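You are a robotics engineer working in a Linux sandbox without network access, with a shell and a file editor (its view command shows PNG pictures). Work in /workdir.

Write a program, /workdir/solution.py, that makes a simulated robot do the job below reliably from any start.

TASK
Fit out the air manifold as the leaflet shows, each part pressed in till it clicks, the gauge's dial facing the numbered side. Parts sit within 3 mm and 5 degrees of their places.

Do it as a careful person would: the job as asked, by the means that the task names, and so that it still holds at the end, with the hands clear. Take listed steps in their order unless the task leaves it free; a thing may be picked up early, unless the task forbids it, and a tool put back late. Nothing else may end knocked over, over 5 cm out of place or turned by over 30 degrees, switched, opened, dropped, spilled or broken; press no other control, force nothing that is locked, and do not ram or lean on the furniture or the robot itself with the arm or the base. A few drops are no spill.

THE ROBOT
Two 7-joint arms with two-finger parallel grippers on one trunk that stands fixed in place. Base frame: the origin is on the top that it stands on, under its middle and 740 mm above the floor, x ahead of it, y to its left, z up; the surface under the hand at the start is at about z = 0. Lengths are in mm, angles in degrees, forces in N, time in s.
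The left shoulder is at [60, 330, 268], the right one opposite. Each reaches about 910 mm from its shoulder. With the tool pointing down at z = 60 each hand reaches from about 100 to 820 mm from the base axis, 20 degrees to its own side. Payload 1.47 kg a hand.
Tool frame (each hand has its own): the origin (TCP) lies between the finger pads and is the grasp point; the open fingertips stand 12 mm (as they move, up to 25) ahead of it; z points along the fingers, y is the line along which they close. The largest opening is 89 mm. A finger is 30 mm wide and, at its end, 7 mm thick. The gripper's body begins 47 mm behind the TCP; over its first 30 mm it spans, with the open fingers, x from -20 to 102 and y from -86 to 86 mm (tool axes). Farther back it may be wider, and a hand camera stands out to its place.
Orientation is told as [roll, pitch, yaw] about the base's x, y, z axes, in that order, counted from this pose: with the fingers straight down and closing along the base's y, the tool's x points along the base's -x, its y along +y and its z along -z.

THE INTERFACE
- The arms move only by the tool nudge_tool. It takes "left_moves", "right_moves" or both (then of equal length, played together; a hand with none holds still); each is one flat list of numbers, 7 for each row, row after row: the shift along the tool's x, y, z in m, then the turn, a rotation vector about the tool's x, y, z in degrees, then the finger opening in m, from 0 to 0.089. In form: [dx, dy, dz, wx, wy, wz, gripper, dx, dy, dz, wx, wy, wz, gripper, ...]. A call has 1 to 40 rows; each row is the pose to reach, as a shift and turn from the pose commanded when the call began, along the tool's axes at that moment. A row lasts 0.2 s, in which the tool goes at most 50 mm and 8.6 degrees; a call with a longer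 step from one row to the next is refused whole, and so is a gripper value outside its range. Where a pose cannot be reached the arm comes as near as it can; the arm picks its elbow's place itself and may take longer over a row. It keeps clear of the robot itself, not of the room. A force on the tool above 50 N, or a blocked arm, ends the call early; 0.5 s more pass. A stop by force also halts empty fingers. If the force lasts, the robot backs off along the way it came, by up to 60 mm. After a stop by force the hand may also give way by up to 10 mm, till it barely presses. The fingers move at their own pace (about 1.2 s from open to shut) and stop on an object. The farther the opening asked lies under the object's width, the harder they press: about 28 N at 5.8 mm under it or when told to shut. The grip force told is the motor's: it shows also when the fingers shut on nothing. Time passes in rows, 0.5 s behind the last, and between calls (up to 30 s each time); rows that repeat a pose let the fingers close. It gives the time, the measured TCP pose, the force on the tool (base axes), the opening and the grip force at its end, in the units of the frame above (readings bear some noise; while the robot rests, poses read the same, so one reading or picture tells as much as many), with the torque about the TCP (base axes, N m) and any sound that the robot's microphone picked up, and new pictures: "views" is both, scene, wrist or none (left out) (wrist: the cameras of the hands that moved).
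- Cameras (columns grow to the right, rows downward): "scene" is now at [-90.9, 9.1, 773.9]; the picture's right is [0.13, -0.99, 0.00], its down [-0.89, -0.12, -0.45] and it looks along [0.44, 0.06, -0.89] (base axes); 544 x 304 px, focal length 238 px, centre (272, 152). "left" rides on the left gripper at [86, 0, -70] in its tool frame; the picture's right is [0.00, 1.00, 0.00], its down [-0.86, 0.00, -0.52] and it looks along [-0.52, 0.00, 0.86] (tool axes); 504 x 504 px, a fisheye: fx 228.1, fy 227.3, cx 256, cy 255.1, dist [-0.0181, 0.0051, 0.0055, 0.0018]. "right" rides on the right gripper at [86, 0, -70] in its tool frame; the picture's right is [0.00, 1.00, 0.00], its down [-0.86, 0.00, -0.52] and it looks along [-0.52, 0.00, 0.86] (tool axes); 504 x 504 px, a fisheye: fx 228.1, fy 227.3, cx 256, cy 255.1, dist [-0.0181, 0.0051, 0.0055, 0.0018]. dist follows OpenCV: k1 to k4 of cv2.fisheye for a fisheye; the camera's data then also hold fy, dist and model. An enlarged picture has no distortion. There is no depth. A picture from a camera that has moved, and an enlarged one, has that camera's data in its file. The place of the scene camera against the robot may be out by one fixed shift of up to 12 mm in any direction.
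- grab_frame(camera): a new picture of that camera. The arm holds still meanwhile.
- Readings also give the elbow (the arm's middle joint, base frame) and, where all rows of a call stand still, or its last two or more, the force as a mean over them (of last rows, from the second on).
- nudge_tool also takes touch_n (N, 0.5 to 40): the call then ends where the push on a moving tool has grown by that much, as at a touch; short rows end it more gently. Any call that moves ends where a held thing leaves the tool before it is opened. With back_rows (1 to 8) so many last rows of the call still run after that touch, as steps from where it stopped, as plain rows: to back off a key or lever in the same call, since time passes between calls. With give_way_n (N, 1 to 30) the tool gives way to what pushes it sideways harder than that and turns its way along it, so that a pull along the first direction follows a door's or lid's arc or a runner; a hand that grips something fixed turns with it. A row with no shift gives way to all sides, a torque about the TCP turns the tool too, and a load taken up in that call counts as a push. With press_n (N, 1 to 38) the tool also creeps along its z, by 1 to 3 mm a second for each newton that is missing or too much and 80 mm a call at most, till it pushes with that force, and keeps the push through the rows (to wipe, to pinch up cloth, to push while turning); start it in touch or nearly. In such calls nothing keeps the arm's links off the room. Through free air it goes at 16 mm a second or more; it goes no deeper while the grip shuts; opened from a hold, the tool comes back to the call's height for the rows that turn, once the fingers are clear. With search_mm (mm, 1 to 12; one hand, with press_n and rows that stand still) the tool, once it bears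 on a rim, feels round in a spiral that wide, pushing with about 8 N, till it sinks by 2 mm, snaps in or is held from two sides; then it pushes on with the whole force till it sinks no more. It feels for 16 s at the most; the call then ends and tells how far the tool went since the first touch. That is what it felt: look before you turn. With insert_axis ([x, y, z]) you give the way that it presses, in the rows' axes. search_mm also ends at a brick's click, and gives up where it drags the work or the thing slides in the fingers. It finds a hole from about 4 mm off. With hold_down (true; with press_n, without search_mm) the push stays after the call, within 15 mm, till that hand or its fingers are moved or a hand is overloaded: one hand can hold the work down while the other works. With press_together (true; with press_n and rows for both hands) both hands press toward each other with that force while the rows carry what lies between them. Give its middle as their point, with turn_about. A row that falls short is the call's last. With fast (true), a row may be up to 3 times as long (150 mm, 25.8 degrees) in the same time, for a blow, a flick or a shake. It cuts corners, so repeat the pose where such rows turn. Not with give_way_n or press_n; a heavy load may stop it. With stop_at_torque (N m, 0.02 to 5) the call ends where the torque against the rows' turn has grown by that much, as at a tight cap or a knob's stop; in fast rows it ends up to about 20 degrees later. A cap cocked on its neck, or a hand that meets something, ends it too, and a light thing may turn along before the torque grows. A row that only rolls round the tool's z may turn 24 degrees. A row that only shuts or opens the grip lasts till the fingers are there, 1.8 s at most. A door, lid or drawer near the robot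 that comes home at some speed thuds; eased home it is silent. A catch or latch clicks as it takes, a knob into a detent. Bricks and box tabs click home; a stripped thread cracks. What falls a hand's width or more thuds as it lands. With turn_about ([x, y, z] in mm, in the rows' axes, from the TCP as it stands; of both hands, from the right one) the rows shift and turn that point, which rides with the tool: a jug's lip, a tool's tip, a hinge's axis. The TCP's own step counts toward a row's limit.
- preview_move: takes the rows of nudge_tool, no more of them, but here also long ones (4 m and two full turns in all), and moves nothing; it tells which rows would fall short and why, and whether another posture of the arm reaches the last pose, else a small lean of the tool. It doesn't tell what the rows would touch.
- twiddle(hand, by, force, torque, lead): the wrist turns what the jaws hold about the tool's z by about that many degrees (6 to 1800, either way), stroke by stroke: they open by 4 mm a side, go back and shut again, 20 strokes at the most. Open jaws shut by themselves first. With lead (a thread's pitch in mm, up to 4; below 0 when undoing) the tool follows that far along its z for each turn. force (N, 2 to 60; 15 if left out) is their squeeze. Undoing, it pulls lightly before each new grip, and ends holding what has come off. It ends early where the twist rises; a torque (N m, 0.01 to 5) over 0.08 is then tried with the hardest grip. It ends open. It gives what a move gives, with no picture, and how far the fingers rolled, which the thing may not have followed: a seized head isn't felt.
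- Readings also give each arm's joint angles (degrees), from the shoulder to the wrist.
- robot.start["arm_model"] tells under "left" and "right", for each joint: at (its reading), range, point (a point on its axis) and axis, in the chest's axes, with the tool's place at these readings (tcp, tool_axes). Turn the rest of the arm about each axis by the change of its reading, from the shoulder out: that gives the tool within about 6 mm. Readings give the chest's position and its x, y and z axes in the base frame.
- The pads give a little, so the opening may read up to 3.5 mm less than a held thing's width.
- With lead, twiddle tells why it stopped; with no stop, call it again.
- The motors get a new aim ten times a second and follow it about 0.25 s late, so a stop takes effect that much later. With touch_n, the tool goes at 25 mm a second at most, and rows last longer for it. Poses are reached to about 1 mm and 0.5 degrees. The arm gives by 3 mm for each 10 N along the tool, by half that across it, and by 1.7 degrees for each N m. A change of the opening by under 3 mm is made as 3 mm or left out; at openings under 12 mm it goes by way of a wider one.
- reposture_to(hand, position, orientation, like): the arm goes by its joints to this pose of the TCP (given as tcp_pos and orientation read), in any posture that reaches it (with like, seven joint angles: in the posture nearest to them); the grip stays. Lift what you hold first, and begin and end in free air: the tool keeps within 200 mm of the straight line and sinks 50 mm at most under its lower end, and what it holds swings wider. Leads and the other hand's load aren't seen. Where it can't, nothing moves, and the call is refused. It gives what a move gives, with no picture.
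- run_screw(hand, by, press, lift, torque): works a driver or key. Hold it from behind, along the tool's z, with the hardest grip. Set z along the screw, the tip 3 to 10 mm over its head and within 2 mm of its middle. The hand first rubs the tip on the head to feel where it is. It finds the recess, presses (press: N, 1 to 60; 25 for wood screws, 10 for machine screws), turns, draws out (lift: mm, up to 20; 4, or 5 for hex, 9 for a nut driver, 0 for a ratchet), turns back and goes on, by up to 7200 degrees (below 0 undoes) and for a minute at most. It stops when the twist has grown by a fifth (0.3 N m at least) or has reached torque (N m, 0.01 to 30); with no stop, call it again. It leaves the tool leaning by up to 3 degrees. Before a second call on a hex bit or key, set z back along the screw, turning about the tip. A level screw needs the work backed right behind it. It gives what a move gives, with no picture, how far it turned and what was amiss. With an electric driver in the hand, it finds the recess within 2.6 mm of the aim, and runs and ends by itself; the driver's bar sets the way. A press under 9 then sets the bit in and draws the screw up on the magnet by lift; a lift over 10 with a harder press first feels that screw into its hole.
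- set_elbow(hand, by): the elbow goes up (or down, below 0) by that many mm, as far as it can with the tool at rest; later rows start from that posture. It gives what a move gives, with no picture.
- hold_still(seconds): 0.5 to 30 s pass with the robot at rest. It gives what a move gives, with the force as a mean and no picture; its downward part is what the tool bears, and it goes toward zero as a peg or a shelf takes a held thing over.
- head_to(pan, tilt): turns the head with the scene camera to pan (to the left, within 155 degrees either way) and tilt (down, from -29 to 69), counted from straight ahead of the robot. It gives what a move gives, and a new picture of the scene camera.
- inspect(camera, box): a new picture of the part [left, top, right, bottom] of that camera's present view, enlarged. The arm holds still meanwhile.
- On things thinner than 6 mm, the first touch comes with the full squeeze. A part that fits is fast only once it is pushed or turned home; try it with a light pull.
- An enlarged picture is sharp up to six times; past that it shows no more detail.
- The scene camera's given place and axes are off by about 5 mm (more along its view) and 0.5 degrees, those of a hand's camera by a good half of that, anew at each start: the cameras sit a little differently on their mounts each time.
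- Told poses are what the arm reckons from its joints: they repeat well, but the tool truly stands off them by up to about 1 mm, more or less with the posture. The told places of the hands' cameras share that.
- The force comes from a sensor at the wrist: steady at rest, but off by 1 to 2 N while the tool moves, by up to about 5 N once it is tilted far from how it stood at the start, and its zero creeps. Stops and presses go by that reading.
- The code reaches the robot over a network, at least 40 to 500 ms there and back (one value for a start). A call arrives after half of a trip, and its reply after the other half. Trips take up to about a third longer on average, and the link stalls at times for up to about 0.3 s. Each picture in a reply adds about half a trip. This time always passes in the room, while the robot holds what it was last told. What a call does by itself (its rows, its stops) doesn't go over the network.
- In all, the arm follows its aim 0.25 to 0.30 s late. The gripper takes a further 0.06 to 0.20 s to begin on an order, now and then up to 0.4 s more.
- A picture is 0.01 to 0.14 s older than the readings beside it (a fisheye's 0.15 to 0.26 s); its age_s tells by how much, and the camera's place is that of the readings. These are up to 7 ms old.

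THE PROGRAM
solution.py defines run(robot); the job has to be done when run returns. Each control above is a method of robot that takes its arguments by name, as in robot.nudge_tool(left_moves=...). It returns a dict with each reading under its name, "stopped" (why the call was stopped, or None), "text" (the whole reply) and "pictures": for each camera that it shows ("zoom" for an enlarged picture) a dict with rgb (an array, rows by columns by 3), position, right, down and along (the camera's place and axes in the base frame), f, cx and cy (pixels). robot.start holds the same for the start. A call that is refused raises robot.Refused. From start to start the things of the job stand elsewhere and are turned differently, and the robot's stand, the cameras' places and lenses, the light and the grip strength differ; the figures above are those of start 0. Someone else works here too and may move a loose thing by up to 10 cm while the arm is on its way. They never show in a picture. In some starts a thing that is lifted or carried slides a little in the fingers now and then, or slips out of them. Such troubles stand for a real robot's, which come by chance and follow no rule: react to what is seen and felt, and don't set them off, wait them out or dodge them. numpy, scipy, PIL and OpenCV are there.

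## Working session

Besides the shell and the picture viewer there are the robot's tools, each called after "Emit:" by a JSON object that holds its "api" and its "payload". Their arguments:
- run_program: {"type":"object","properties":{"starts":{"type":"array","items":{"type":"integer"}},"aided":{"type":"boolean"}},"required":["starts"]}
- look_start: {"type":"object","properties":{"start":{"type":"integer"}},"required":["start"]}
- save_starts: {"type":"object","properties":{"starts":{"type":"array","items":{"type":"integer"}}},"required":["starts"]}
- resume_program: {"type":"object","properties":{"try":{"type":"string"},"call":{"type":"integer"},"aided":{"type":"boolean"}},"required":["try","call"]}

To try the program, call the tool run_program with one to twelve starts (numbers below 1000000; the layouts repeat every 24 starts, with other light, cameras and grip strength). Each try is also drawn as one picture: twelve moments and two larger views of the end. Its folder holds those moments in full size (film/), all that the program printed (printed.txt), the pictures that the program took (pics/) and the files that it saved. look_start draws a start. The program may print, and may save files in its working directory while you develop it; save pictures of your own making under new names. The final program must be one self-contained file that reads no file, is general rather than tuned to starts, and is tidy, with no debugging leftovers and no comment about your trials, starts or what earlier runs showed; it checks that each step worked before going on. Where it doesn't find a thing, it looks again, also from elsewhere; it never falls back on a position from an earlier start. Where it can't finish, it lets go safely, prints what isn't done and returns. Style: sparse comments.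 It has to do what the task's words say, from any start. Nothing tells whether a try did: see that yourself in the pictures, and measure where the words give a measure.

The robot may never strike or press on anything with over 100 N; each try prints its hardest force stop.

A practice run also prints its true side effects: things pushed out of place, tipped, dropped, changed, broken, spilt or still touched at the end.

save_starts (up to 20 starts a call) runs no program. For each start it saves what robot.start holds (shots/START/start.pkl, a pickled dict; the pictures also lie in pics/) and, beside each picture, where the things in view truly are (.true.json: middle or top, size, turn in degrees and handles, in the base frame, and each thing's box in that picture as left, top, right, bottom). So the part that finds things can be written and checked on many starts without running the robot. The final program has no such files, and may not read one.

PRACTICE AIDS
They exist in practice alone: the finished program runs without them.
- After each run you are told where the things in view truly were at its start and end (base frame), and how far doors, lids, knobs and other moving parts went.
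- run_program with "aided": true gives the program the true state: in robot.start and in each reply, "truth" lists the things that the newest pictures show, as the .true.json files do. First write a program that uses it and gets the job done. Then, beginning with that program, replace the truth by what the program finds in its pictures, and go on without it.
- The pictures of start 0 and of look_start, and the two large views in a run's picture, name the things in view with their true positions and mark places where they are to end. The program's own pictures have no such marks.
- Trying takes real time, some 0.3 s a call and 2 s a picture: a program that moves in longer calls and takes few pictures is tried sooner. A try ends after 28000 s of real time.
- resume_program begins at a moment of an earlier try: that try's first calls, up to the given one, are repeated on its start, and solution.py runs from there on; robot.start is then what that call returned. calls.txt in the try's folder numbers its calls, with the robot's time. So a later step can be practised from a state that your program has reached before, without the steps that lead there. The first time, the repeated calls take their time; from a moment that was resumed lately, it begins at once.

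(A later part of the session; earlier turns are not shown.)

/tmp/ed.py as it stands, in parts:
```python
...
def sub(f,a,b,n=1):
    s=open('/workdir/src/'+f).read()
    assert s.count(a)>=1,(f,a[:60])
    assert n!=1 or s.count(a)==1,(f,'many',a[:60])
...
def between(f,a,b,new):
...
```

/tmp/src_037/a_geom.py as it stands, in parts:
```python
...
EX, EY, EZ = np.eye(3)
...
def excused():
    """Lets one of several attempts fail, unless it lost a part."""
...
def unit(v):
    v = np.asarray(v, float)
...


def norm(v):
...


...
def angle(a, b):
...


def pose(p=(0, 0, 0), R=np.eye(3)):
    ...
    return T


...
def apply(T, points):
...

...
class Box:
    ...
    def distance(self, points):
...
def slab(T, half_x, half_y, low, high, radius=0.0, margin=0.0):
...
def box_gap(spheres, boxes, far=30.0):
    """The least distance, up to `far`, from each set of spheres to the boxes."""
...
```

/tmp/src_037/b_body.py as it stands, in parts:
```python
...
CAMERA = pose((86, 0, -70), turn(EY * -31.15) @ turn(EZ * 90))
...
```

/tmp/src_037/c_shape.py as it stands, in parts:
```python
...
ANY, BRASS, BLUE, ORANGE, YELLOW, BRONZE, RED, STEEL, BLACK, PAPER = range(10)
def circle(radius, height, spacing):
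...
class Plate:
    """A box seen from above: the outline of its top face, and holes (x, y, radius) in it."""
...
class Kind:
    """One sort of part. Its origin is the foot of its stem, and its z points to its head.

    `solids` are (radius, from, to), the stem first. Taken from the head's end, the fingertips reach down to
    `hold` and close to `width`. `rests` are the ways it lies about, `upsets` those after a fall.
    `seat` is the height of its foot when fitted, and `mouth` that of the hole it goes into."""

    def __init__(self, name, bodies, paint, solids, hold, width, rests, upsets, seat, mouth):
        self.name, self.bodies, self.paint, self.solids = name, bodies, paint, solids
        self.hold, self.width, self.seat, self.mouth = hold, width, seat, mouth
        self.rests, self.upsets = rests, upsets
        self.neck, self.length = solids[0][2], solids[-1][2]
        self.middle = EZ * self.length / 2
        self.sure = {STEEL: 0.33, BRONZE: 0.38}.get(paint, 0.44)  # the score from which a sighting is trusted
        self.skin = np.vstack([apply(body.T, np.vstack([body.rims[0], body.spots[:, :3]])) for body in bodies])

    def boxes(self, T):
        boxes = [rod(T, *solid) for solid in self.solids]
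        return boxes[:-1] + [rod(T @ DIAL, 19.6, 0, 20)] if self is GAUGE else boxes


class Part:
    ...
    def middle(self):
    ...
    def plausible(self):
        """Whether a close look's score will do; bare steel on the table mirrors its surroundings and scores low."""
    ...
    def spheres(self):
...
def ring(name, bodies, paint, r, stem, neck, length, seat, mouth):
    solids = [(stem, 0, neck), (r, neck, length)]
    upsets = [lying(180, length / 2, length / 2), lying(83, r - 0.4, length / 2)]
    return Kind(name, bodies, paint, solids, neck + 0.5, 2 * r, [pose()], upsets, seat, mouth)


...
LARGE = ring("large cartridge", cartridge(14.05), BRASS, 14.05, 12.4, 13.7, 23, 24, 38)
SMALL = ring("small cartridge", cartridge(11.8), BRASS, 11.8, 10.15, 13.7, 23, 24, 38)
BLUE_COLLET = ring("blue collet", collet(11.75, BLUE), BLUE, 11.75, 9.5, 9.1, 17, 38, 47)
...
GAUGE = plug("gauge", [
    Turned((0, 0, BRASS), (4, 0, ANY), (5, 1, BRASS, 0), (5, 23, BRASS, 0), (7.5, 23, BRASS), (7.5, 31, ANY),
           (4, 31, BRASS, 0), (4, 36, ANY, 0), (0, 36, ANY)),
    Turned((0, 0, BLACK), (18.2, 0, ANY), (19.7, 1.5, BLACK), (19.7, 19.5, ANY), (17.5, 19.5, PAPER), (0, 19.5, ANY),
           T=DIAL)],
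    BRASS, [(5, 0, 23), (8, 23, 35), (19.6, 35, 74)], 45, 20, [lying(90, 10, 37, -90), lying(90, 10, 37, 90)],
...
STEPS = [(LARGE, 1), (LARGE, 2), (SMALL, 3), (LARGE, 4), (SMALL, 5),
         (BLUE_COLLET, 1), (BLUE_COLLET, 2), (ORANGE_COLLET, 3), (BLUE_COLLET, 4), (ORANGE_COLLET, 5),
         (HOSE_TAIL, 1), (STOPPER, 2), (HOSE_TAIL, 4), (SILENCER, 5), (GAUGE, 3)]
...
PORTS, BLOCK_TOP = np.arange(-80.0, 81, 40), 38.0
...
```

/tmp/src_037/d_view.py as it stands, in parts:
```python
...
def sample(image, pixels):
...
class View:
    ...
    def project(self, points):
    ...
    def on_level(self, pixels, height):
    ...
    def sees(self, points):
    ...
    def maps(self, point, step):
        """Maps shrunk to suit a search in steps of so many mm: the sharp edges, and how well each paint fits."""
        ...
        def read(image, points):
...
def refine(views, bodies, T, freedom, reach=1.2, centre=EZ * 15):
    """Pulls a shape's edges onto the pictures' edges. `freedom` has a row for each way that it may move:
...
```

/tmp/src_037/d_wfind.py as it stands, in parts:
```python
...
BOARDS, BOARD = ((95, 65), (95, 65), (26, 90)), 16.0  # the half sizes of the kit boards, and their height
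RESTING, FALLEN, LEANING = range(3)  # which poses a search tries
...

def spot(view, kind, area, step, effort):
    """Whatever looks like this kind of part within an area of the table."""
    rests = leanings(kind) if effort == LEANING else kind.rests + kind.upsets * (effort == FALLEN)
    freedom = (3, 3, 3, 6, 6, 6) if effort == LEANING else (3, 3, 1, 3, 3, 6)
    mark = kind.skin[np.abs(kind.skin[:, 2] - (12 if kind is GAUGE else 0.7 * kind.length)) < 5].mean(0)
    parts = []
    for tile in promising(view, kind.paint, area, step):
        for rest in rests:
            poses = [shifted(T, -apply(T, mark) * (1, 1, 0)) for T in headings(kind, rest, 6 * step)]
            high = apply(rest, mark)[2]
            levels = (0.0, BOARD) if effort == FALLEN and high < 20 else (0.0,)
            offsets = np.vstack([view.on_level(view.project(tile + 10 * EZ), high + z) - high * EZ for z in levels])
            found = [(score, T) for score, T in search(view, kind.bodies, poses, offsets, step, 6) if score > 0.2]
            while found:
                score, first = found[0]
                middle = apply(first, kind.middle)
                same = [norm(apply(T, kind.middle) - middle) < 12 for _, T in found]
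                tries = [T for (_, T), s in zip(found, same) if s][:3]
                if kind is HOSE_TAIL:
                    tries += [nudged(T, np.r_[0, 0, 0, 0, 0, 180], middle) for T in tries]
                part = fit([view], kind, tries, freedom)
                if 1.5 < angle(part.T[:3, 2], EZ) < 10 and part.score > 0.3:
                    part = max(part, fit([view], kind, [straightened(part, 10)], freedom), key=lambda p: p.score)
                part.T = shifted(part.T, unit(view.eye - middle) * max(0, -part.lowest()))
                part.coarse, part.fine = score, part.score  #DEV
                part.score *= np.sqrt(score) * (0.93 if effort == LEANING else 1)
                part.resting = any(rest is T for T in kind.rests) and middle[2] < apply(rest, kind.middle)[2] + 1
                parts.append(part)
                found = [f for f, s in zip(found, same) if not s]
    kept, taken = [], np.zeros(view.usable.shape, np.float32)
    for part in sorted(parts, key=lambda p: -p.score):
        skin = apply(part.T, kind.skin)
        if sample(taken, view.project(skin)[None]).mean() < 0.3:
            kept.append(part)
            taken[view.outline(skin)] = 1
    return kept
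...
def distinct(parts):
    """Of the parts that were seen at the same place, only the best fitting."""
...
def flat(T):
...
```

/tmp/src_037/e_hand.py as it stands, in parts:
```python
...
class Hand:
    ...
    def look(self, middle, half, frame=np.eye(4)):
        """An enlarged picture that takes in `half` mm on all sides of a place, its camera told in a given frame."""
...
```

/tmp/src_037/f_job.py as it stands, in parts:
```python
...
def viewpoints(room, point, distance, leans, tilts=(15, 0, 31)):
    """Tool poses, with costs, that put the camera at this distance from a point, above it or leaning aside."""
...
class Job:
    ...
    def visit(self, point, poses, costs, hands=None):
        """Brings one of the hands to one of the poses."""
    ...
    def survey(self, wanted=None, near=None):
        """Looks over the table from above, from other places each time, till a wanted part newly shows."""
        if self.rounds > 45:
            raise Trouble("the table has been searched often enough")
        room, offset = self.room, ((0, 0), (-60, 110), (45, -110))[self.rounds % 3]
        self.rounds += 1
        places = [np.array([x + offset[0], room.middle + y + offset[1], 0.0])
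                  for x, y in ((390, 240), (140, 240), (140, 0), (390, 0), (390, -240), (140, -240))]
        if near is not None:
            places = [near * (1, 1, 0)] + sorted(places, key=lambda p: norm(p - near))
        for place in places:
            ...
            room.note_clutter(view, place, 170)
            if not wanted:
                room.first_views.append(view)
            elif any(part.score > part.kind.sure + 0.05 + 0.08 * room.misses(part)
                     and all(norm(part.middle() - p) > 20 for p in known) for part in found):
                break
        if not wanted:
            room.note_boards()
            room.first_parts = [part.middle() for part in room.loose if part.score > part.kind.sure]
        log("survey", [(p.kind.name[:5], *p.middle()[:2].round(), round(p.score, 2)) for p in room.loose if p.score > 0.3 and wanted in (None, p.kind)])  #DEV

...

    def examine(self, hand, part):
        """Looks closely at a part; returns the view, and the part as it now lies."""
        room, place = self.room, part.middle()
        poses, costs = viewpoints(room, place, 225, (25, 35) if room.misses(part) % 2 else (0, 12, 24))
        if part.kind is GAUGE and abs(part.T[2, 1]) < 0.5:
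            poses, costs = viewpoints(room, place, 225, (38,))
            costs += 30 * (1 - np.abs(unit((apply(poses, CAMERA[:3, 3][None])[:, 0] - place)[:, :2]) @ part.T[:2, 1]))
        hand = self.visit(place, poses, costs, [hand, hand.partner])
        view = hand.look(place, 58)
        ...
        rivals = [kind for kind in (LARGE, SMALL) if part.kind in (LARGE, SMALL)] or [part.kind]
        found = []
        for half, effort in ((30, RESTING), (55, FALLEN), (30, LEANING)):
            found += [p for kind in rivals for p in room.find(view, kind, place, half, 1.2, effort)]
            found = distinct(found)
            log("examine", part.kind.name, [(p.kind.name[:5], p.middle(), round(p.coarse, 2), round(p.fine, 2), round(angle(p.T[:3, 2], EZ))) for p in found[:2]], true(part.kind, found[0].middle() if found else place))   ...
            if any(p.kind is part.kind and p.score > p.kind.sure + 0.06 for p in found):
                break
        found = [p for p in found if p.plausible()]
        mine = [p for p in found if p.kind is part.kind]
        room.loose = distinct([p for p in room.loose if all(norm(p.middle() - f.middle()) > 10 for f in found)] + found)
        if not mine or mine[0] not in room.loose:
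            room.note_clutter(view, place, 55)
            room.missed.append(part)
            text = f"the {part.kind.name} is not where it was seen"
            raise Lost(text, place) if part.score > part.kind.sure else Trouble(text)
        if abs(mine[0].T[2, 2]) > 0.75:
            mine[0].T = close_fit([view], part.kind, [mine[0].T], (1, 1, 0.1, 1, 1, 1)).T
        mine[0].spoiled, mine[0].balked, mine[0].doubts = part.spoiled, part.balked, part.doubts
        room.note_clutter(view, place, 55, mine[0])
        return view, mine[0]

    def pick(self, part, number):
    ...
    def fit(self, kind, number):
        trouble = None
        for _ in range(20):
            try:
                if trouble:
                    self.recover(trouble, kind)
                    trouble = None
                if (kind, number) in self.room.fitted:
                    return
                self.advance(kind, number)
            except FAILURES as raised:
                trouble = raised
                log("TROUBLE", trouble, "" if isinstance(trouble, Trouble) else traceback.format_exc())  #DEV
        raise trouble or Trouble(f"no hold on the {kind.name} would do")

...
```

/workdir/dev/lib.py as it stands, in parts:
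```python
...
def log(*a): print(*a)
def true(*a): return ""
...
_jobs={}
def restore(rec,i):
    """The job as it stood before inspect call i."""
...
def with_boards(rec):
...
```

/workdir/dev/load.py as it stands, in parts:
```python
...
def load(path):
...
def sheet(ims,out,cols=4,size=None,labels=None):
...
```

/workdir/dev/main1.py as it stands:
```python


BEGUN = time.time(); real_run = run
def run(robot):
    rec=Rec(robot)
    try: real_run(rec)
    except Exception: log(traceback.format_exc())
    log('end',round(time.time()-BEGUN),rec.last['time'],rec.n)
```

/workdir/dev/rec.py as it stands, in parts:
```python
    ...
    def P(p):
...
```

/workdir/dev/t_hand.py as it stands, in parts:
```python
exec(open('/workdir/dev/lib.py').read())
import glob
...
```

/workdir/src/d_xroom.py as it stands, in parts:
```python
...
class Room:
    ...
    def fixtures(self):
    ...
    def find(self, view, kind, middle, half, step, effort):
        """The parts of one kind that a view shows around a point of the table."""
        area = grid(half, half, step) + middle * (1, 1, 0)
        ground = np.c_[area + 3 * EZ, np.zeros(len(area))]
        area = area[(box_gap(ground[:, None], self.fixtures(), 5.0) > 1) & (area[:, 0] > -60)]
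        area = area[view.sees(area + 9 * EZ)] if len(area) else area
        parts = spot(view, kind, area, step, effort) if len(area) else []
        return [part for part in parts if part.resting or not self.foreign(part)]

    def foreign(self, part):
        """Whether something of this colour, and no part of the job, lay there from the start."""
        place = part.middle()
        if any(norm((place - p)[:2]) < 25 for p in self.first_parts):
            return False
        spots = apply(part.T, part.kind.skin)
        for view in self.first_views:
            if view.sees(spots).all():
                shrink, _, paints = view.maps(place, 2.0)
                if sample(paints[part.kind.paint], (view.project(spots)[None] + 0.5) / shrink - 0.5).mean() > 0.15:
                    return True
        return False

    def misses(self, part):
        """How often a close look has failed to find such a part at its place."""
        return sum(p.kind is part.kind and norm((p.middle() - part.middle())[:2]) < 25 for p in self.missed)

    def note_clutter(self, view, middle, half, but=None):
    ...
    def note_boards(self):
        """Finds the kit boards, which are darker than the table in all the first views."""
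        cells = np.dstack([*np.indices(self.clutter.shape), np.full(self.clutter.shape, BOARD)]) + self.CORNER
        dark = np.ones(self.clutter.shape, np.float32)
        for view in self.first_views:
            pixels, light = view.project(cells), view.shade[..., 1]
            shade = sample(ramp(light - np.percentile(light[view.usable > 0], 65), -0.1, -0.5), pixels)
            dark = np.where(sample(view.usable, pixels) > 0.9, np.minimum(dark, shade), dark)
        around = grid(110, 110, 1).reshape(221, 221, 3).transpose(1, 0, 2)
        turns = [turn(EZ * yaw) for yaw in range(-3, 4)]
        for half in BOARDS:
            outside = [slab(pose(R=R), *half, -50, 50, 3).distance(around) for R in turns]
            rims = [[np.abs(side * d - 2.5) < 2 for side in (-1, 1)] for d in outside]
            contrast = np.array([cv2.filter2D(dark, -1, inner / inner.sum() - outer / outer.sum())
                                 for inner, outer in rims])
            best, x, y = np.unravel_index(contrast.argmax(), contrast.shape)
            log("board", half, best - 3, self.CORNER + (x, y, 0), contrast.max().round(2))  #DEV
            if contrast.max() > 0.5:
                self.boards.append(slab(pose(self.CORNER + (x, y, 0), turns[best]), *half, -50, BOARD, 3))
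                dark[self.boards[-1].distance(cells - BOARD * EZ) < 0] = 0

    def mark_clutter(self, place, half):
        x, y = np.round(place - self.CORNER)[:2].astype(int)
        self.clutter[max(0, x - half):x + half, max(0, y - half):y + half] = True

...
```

```bash
cd /workdir; cat > /tmp/e7.py <<'EOF'
exec(open('/workdir/dev/ed.py').read())
between('d_xroom.py','''        ground = np.c_[area + 3 * EZ''','''    def foreign(self''','''        ground = np.c_[area + 3 * EZ, np.zeros(len(area))][:, None]
        free = (box_gap(ground, self.fixtures(), 5.0) > 1) & (area[:, 0] > -60) & view.sees(area + 9 * EZ)
        aboard = box_gap(ground, self.boards) < -3
        parts = [part for some, floor in ((free & ~aboard, 0.0), (free & aboard, kind.socket)) if some.any()
                 for part in spot(view, kind, area[some], floor, step, effort)]
        for part in parts:
            if box_gap(part.spheres()[None], self.fixtures() + (self.boards if part.T[2, 2] < 0.75 else []))[0] < -4:
                part.score *= 0.75
        return [part for part in parts if part.resting or not self.foreign(part)]

    def note_kit(self):
        """Notes where the job's own parts lie at first: the best fitting of each colour, as many as it needs."""
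        paints = [kind.paint for kind, _ in STEPS]
        for part in sorted(self.loose, key=lambda p: -p.score):
            if part.score > part.kind.sure and part.kind.paint in paints:
                paints.remove(part.kind.paint)
                self.first_parts.append(part.middle())

''')
sub('d_wfind.py','def spot(view, kind, area, step, effort):\n    """Whatever looks like this kind of part within an area of the table."""','def spot(view, kind, area, floor, step, effort):\n    """Whatever looks like this kind of part within an area, standing at the height `floor` or on a board."""')
sub('d_wfind.py','levels = (0.0, BOARD) if effort == FALLEN and high < 20 else (0.0,)','levels = (floor, BOARD) if effort == FALLEN and high < 20 else (floor,)')
sub('d_wfind.py','''                part.resting = any(rest is T for T in kind.rests) and middle[2] < apply(rest, kind.middle)[2] + 1
''','''                part.resting = any(rest is T for T in kind.rests) and first[2, 3] < rest[2, 3] + floor + 1
''')
sub('c_shape.py','''    `seat` is the height of its foot when fitted, and `mouth` that of the hole it goes into."""

    def __init__(self, name, bodies, paint, solids, hold, width, rests, upsets, seat, mouth):''','''    `seat` is the height of its foot when fitted, and `mouth` that of the hole it goes into.
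    In the hole of a kit board it stands higher by `socket`."""

    def __init__(self, name, bodies, paint, solids, hold, width, rests, upsets, seat, mouth, socket=0.0):''')
sub('c_shape.py','self.rests, self.upsets = rests, upsets','self.rests, self.upsets, self.socket = rests, upsets, socket')
sub('c_shape.py','[pose()], upsets, seat, mouth)','[pose()], upsets, seat, mouth, 6.8)')
sub('f_job.py','''            room.first_parts = [part.middle() for part in room.loose if part.score > part.kind.sure]
''','''            room.note_kit()
''')
between('f_job.py','''    def examine(self, hand, part):''','''        found = [p for p in found if p.plausible()]''','''    def look_closely(self, hand, part, leans):
        """Returns a near view of a part's place, and the parts of its own or a like kind in it, the best first."""
        room, place = self.room, part.middle()
        poses, costs = viewpoints(room, place, 225, leans)
        if part.kind is GAUGE and abs(part.T[2, 1]) < 0.5:
            poses, costs = viewpoints(room, place, 225, (38,))
            costs += 30 * (1 - np.abs(unit((apply(poses, CAMERA[:3, 3][None])[:, 0] - place)[:, :2]) @ part.T[:2, 1]))
        view = self.visit(place, poses, costs, [hand, hand.partner]).look(place, 58)
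        rivals = [kind for kind in (LARGE, SMALL) if part.kind in (LARGE, SMALL)] or [part.kind]
        found = []
        for half, effort in ((30, RESTING), (55, FALLEN), (30, LEANING)):
            found = distinct(found + [p for kind in rivals for p in room.find(view, kind, place, half, 1.2, effort)])
            log("examine", part.kind.name, [(p.kind.name[:5], p.middle(), round(p.coarse, 2), round(p.fine, 2), round(angle(p.T[:3, 2], EZ))) for p in found[:2]], true(part.kind, found[0].middle() if found else place))  #DEV
            if any(p.kind is part.kind and p.score > p.kind.sure + 0.06 for p in found):
                break
        return view, found

    def examine(self, hand, part):
        """Looks closely at a part, from aside too if glare leaves doubt; returns the view, and the part as it lies."""
        room, place, slanted = self.room, part.middle(), self.room.misses(part) % 2
        view, found = self.look_closely(hand, part, (25, 35) if slanted else (0, 12, 24))
        if found and not slanted and 0.22 < found[0].score < part.kind.sure + 0.06:
            with excused():
                other = self.look_closely(self.busy, part, (25, 35))
                if other[1] and other[1][0].score > found[0].score:
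                    view, found = other
        room.loose.remove(part)
''')
sub('f_job.py','for _ in range(20):\n            try:','for _ in range(30):\n            try:')
sub('f_job.py','if self.rounds > 45:','if self.rounds > 60:')
EOF
python3 /tmp/e7.py; python3 dev/final.py | grep -v "unused local"
cat > /tmp/q16.py <<'EOF'
exec(open('/workdir/dev/lib.py').read())
import glob
for run,idx in (('038_start38',(93,113,133,292,314,342,379)),('038_start36',None),('038_start40',None)):
    rec=load('runs/'+run); job=with_boards(rec); room=job.room
    firsts=[i for i,(n,k,r,s) in enumerate(rec) if n=='inspect' and not isinstance(r,str) and s['rounds']==1]
    restore(rec,firsts[6]); room.note_kit(); print(run,len(room.first_parts),[(p.kind.name[:5],*p.middle()[:2].round().tolist(),round(float(p.score),2)) for p in room.loose if p.score>p.kind.sure and not any(norm(p.middle()-q)<1 for q in room.first_parts)])
    for i,(n,k,r,s) in enumerate(rec):
        if n=='inspect' and not isinstance(r,str) and s['rounds']>0:
            job,hand,v=restore(rec,i); c=v.on_level(np.array(v.rgb.shape[1::-1])/2,12)
            if (i in idx if idx else 200<norm(v.eye-c)<250 and box_gap(np.r_[c[:2],3,0][None,None],room.boards)[0]<0 and not hand.load):
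                tr=min(r['truth'],key=lambda t:norm(t['centre']-c))
                for half,effort in ((30,RESTING),(55,FALLEN)):
                    found=distinct([p for kind in ((LARGE,SMALL) if 'blue' not in tr['name'] else (BLUE_COLLET,)) for p in room.find(v,kind,c,half,1.2,effort)])
                    print(i,tr['name'],tr['centre'],[(p.kind.name[:5],p.middle().round(1),round(float(p.score),2),round(angle(p.T[:3,2],EZ)),bool(p.resting)) for p in found[:2]])
EOF
python3 /tmp/q16.py | sed 's/array//g' | cut -c1-220
```

```text
unused globals {'run'}
stored only []
unused methods []
blank runs 0 lines 2196
board (95, 65) 0 [ 296. -128.    0.] 0.77
board (95, 65) 0 [298. 278.   0.] 0.71
board (26, 90) 1 [308.  66.   0.] 0.7
038_start38 13 [('silen', 73.0, 247.0, 0.44)]
93 large brass cartridge [242.0, 373.0, 12.0] [('small', ([241.9, 369.1,  11.8]), 0.31, 2, True)]
93 large brass cartridge [242.0, 373.0, 12.0] [('small', ([239.7, 371.2,  27.7]), 0.36, 177, False)]
113 large brass cartridge [156.0, 222.0, 12.0] [('large', ([155.3, 221.2,  11.5]), 0.4, 0, True)]
113 large brass cartridge [156.0, 222.0, 12.0] [('large', ([155.3, 221.2,  11.5]), 0.4, 0, True)]
133 small brass cartridge [228.0, 248.0, 18.0] [('small', ([228.4, 245.6,  15.4]), 0.55, 0, True)]
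133 small brass cartridge [228.0, 248.0, 18.0] [('small', ([228.7, 245.4,  27.6]), 0.31, 175, False)]
292 small brass cartridge [228.0, 248.0, 18.0] [('small', ([227.1, 244.4,  18.6]), 0.2, 1, True)]
292 small brass cartridge [228.0, 248.0, 18.0] [('small', ([226.4, 247.7,  27.3]), 0.28, 175, False)]
314 knurled thumb nut [280.0, 543.0, 23.0] [('small', ([281.2, 543.1,  11.7]), 0.33, 2, True)]
314 knurled thumb nut [280.0, 543.0, 23.0] [('large', ([280.8, 542.6,  28.9]), 0.48, 179, False)]
342 small brass cartridge [228.0, 248.0, 18.0] [('large', ([228.4, 246.6,  18.6]), 0.21, 2, True)]
342 small brass cartridge [228.0, 248.0, 18.0] [('small', ([224.9, 249.1,  27.3]), 0.28, 175, False)]
379 small brass cartridge [228.0, 248.0, 18.0] [('small', ([227.8, 246.9,  16.6]), 0.57, 0, True)]
379 small brass cartridge [228.0, 248.0, 18.0] [('small', ([227.8, 246.9,  16.6]), 0.57, 0, True)]
board (95, 65) 0 [ 294. -130.    0.] 0.87
board (95, 65) 0 [294. 278.   0.] 0.66
board (26, 90) -2 [307.  68.   0.] 0.57
038_start36 15 []
86 large brass cartridge [230.0, 247.0, 18.0] [('large', ([228.6, 247.2,  15.7]), 0.71, 1, True)]
86 large brass cartridge [230.0, 247.0, 18.0] [('large', ([228.6, 247.2,  15.7]), 0.71, 1, True)]
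board (95, 65) 1 [ 297. -128.    0.] 0.69
board (95, 65) 0 [296. 278.   0.] 0.67
board (26, 90) 1 [224.  71.   0.] 0.65
038_start40 13 [('gauge', 392.0, 461.0, 0.47), ('small', 223.0, 484.0, 0.45)]
358 blue release collet [225.0, 75.0, 16.0] [('blue ', ([225.9,  75.8,  18. ]), 0.78, 2, True)]
358 blue release collet [225.0, 75.0, 16.0] [('blue ', ([225.9,  75.8,  18. ]), 0.81, 2, False)]
```

```bash
cd /workdir; cat > /tmp/q17.py <<'EOF'
exec(open('/workdir/dev/lib.py').read())
ims=[]
for run in ('038_start38','038_start36','038_start37','038_start40'):
    rec=load('runs/'+run); job=with_boards(rec); room=job.room; m=round(room.middle)
    firsts=[i for i,(n,k,r,s) in enumerate(rec) if n=='inspect' and not isinstance(r,str) and s['rounds']==1]
    restore(rec,firsts[6]); room.note_kit()
    X,Y=np.mgrid[530:0:-1,500:-500:-1]; P=np.dstack([X,Y+m,0*X+16.0]); acc=np.zeros(X.shape+(3,)); w=np.zeros(X.shape+(1,))+1e-9
    for v in room.first_views:
        px=v.project(P); u=sample(v.usable,px)*np.exp(-(norm(P[...,:2]-v.eye[:2])/90)**2); acc+=sample(v.rgb,px)*u[...,None]; w+=u[...,None]
    im=(acc/w).clip(0,255).astype('u1'); B=(np.min([b.distance(P*(1,1,0)) for b in room.boards],0)<0).astype('u1')
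    cv2.drawContours(im,cv2.findContours(B,0,2)[0],-1,(0,255,0),1)
    for p in room.first_parts: cv2.circle(im,(int(500-p[1]+m),int(530-p[0])),22,(0,255,255),1)
    ims.append(im)
    if run=='038_start38':
        job,hand,v=restore(rec,314); p=room.find(v,LARGE,np.array([281,543,12.]),30,1.2,FALLEN)[0]; spots=apply(p.T,p.kind.skin)
        for view in room.first_views:
            shrink,_,paints=view.maps(p.middle(),2.0); print(view.sees(spots).mean(),sample(paints[BRASS],(view.project(spots)[None]+.5)/shrink-.5).mean())
sheet(ims,'/tmp/b.png',2)
EOF
python3 /tmp/q17.py
```

```text
board (95, 65) 0 [ 296. -128.    0.] 0.77
board (95, 65) 0 [298. 278.   0.] 0.71
board (26, 90) 1 [308.  66.   0.] 0.7
0.0 0.0
0.0 0.0
0.0 0.0
0.0 0.0
0.0 0.0
0.0 0.0
board (95, 65) 0 [ 294. -130.    0.] 0.87
board (95, 65) 0 [294. 278.   0.] 0.66
board (26, 90) -2 [307.  68.   0.] 0.57
board (95, 65) 0 [294. -31.   0.] 0.82
board (95, 65) -1 [277. 389.   0.] 0.69
board (26, 90) 0 [225. 174.   0.] 0.87
board (95, 65) 1 [ 297. -128.    0.] 0.69
board (95, 65) 0 [296. 278.   0.] 0.67
board (26, 90) 1 [224.  71.   0.] 0.65
```

View /tmp/b.png

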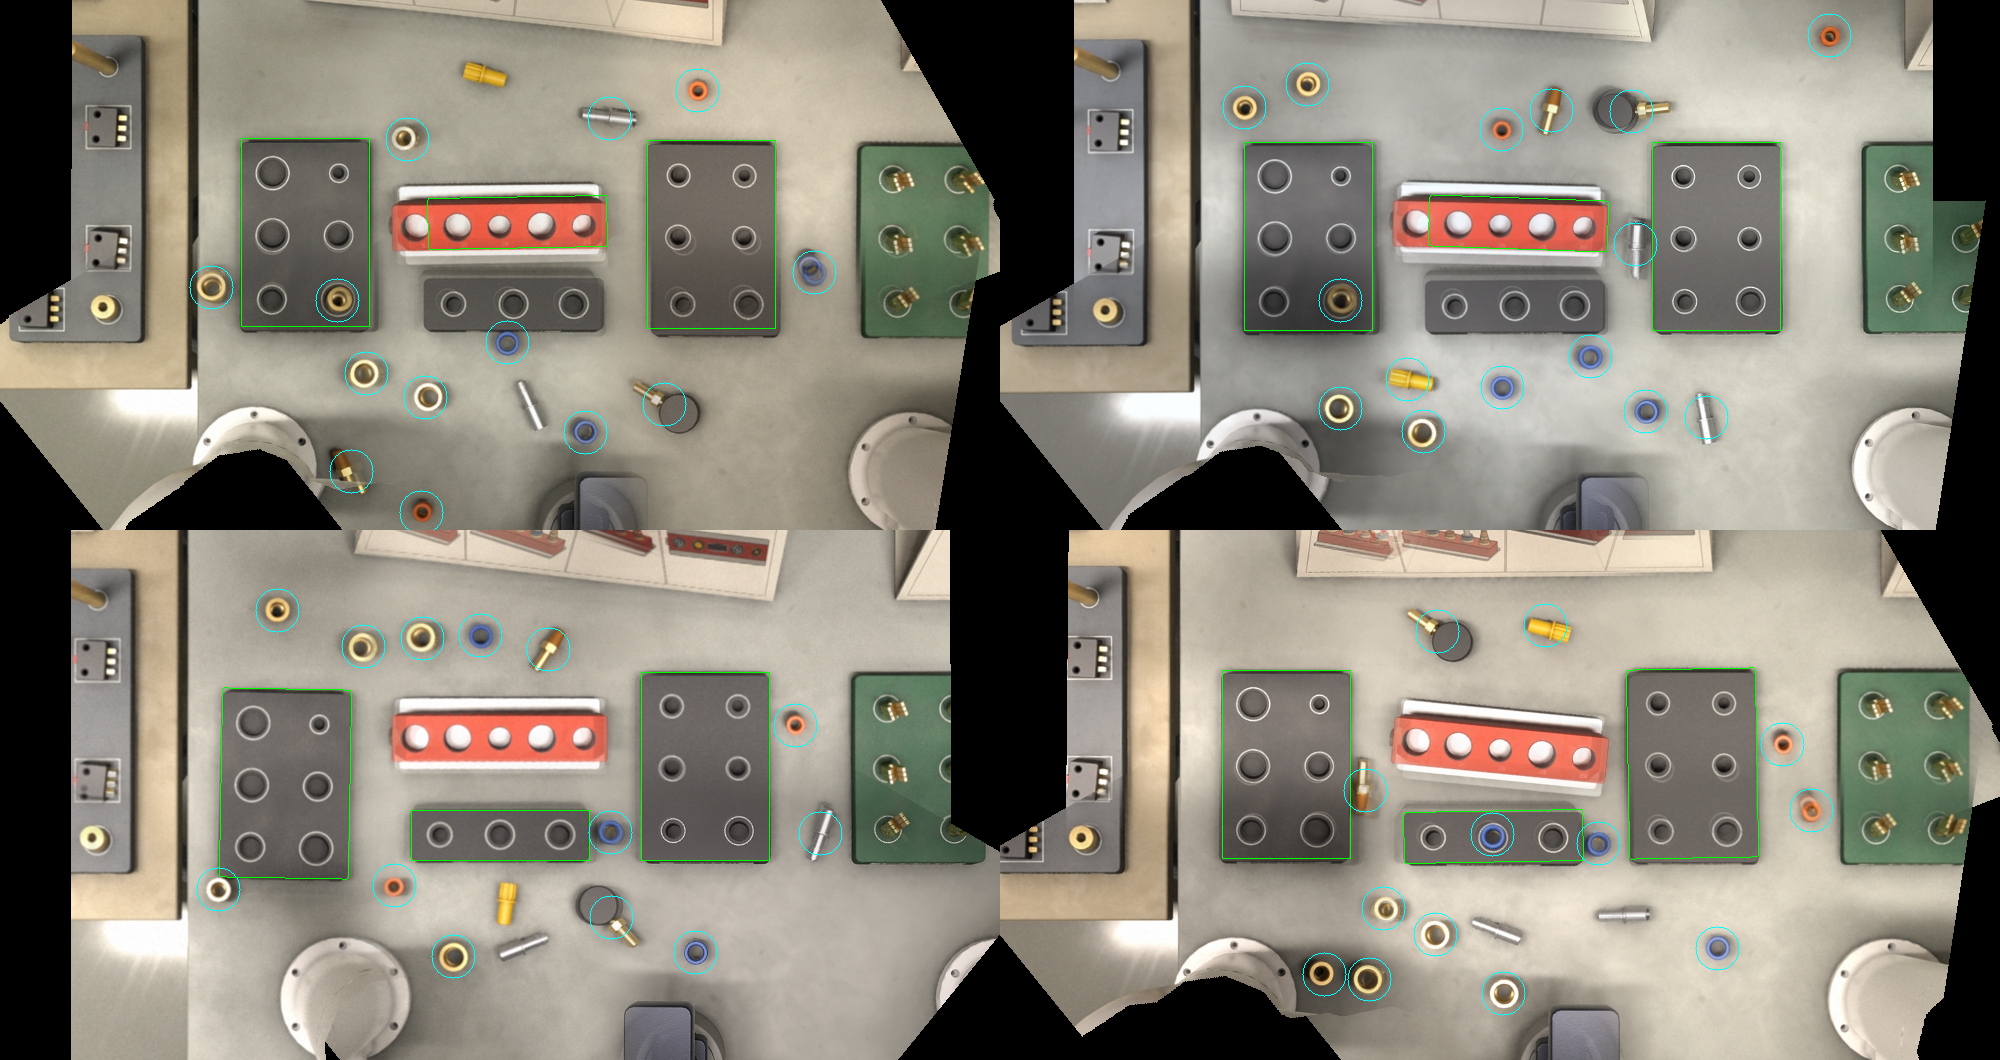

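```bash
cd /workdir; cat > /tmp/e8.py <<'EOF'
exec(open('/workdir/dev/ed.py').read())
sub('d_xroom.py','''        dark = np.ones(self.clutter.shape, np.float32)
''','''        dark = (slab(self.block, 108, 30, 0, BLOCK_TOP).distance(cells) > 0).astype(np.float32)
''')
sub('d_xroom.py','if contrast.max() > 0.5:','if contrast.max() > 0.42:')
sub('d_xroom.py','''    def mark_clutter(''','''    def follow_boards(self, view):
        """Corrects the boards' places by those of their edges that a near view shows."""
        for i, board in enumerate(self.boards):
            top = [Plate(*board.half[:2], BOARD, BLACK, spacing=2.0)]
            T, score = refine([view], top, flat(board.T), np.diag([2, 2, 0, 0, 0, 0.3]), 3, BOARD * EZ)
            if score > 0.5:
                self.boards[i] = slab(T, *board.half[:2], -50, BOARD, 3)

    def mark_clutter(''')
between('d_xroom.py','''        for view in self.first_views:
            if view.sees(spots).all():''','''    def misses(''','''        views = [view for view in self.first_views if view.sees(spots).all()]
        for view in views:
            shrink, _, paints = view.maps(place, 2.0)
            if sample(paints[part.kind.paint], (view.project(spots)[None] + 0.5) / shrink - 0.5).mean() > 0.15:
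                return True
        return not views and part.score < part.kind.sure + 0.12

''')
sub('d_xroom.py','"""Whether something of this colour, and no part of the job, lay there from the start."""','"""Whether something of this colour, and no part of the job, lay there from the start, or may have."""')
sub('f_job.py','''        room.note_clutter(view, place, 55, mine[0])
''','''        room.note_clutter(view, place, 55, mine[0])
        room.follow_boards(view)
''')
EOF
python3 /tmp/e8.py
cat > /tmp/q18.py <<'EOF'
exec(open('/workdir/dev/lib.py').read())
import glob
ims=[]
for run in ('038_start38','038_start36','038_start37','038_start39','038_start40','034_start24','034_start29'):
    rec=load('runs/'+run); job=with_boards(rec); room=job.room; first=room.boards[-3:]; cnt=0
    for i,(n,k,r,s) in enumerate(rec):
        if n=='inspect' and not isinstance(r,str) and s['rounds']>0:
            job,hand,v=restore(rec,i); c=v.on_level(np.array(v.rgb.shape[1::-1])/2,12); room.boards=list(first)
            if 215<norm(v.eye-c)<235 and abs(box_gap(np.r_[c[:2],3,0][None,None],room.boards)[0]-12)<14 and not hand.load and cnt<4:
                cnt+=1; room.follow_boards(v); im=v.rgb.copy()
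                for bs,col in ((first,(255,0,0)),(room.boards,(0,255,0))):
                    for b in bs:
                        pts=apply(flat(b.T),Plate(*b.half[:2],BOARD,BLACK,spacing=3.0).rims[0])
                        for u in v.project(pts)[v.sees(pts)]: cv2.circle(im,tuple(np.round(u).astype(int)),2,col,-1)
                im=cv2.resize(im,(330,330),interpolation=cv2.INTER_AREA); cv2.putText(im,f'{run[9:]} {i}',(3,14),0,0.5,(255,255,0)); ims.append(im)
    _jobs.clear()
sheet(ims[:24],'/tmp/b.png',6)
EOF
python3 /tmp/q18.py | grep "26, 90"
```

```text
board (26, 90) -3 [225.  70.   0.] 0.45
board (26, 90) -1 [224.  72.   0.] 0.48
board (26, 90) 0 [225. 174.   0.] 0.87
board (26, 90) -1 [230. 155.   0.] 0.72
board (26, 90) 1 [224.  71.   0.] 0.65
board (26, 90) 0 [225.  74.   0.] 0.92
board (26, 90) 0 [225.  75.   0.] 0.87
```

View /tmp/b.png

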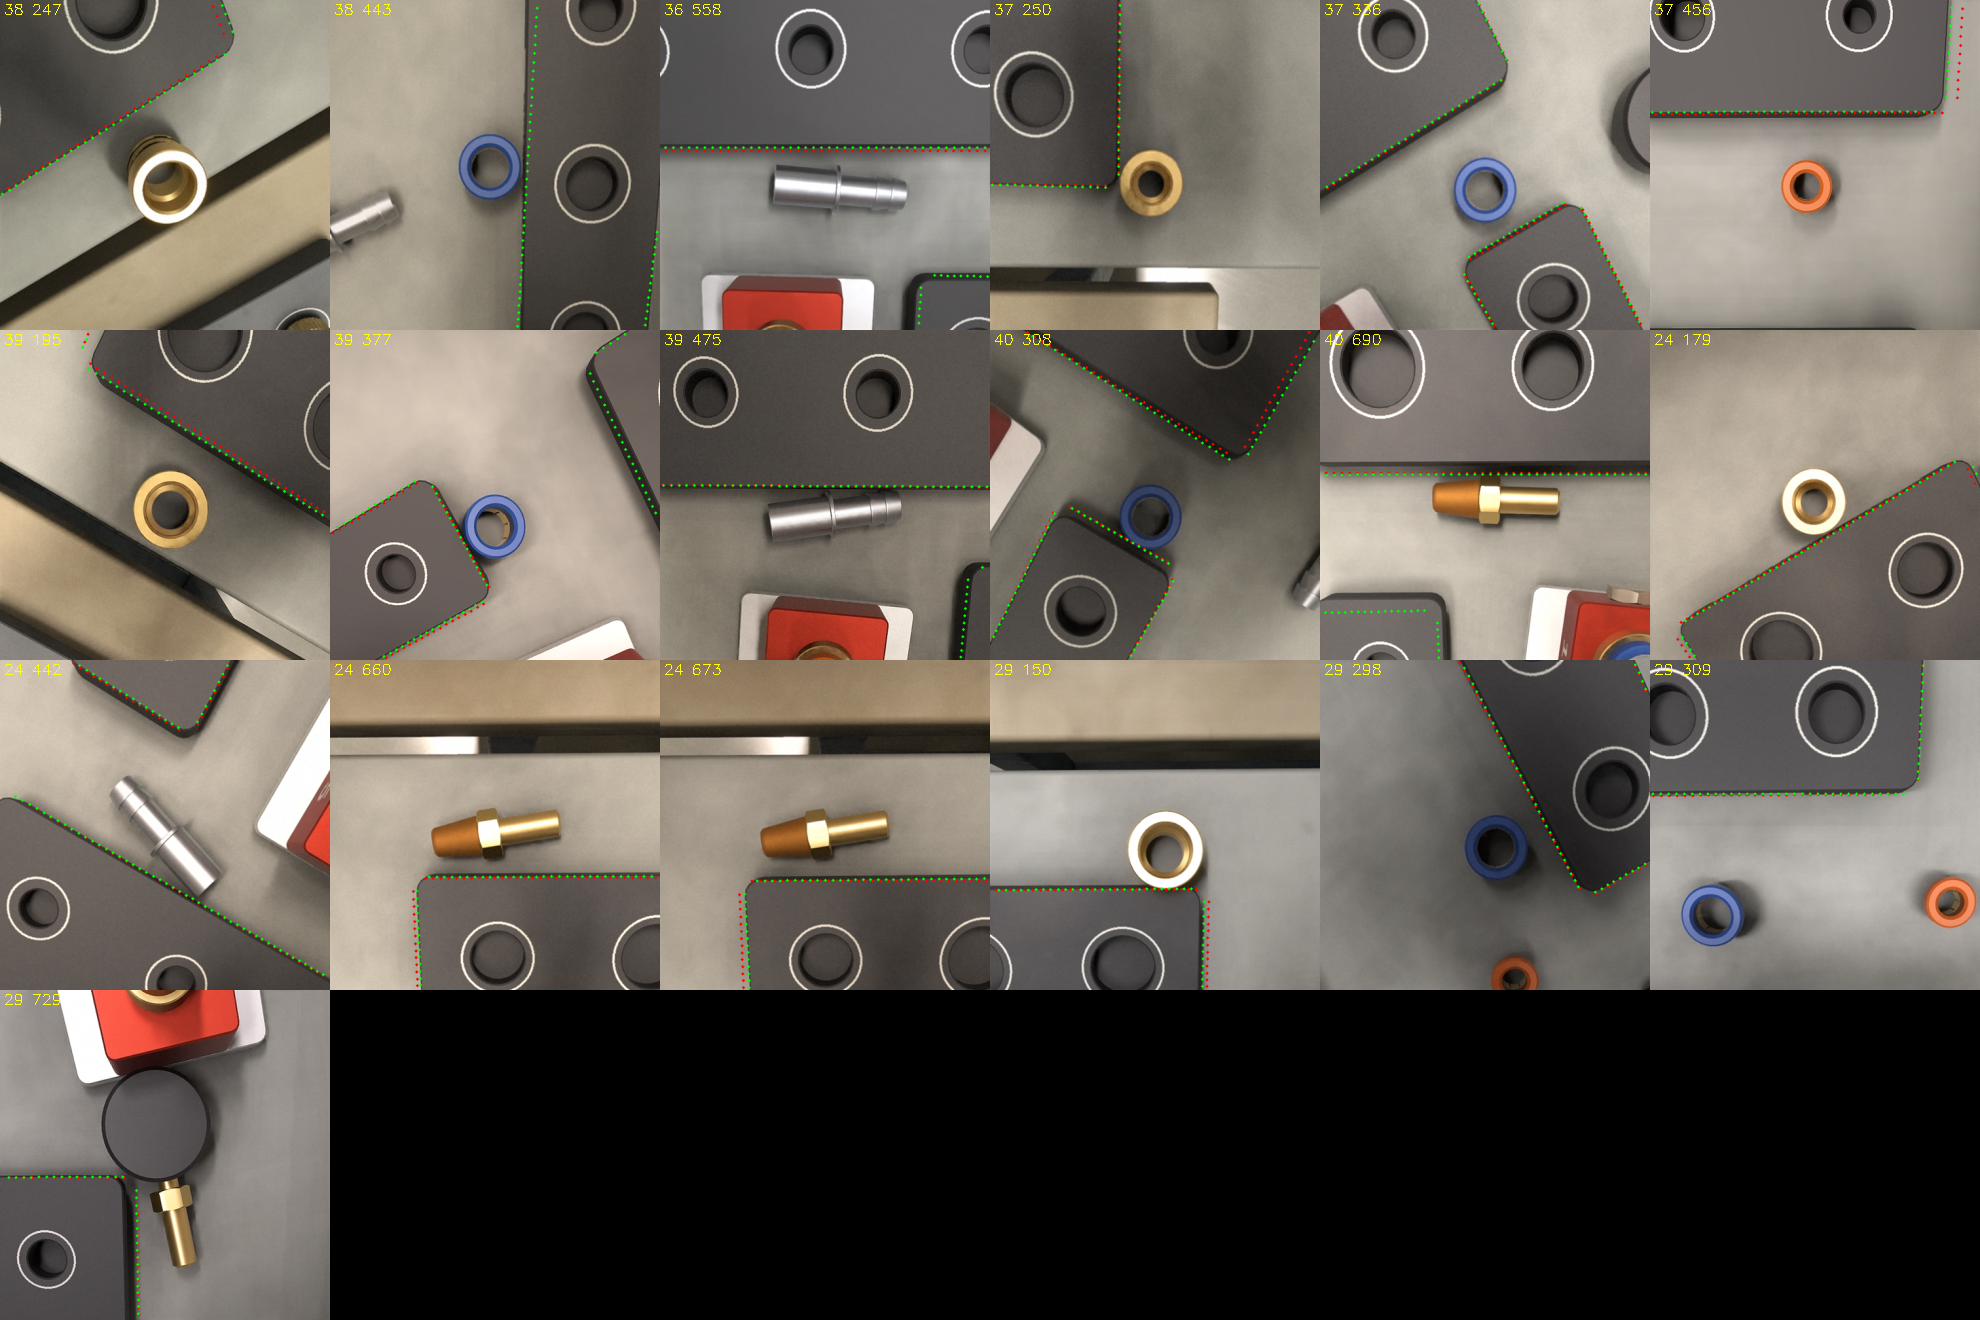

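```bash
cd /workdir && python3 dev/final.py | grep -v "unused local"; wc -l solution.py; cat dev/mk.sh; ls runs | tail -5
```

```text
unused globals {'run'}
stored only []
unused methods []
blank runs 0 lines 2205
2205 solution.py
#!/bin/bash
cd /workdir; (cat src/*.py dev/rec.py dev/main1.py; echo "ORDER=${1:-list(range(15))}") > solution.py; python3 -c "import ast;ast.parse(open('solution.py').read())"
038_start37
038_start38
038_start39
038_start40
038_start41
```

```bash
cd /workdir && cp -r src /tmp/src_039 && dev/mk.sh && wc -l solution.py
```

```text
2308 solution.py
```

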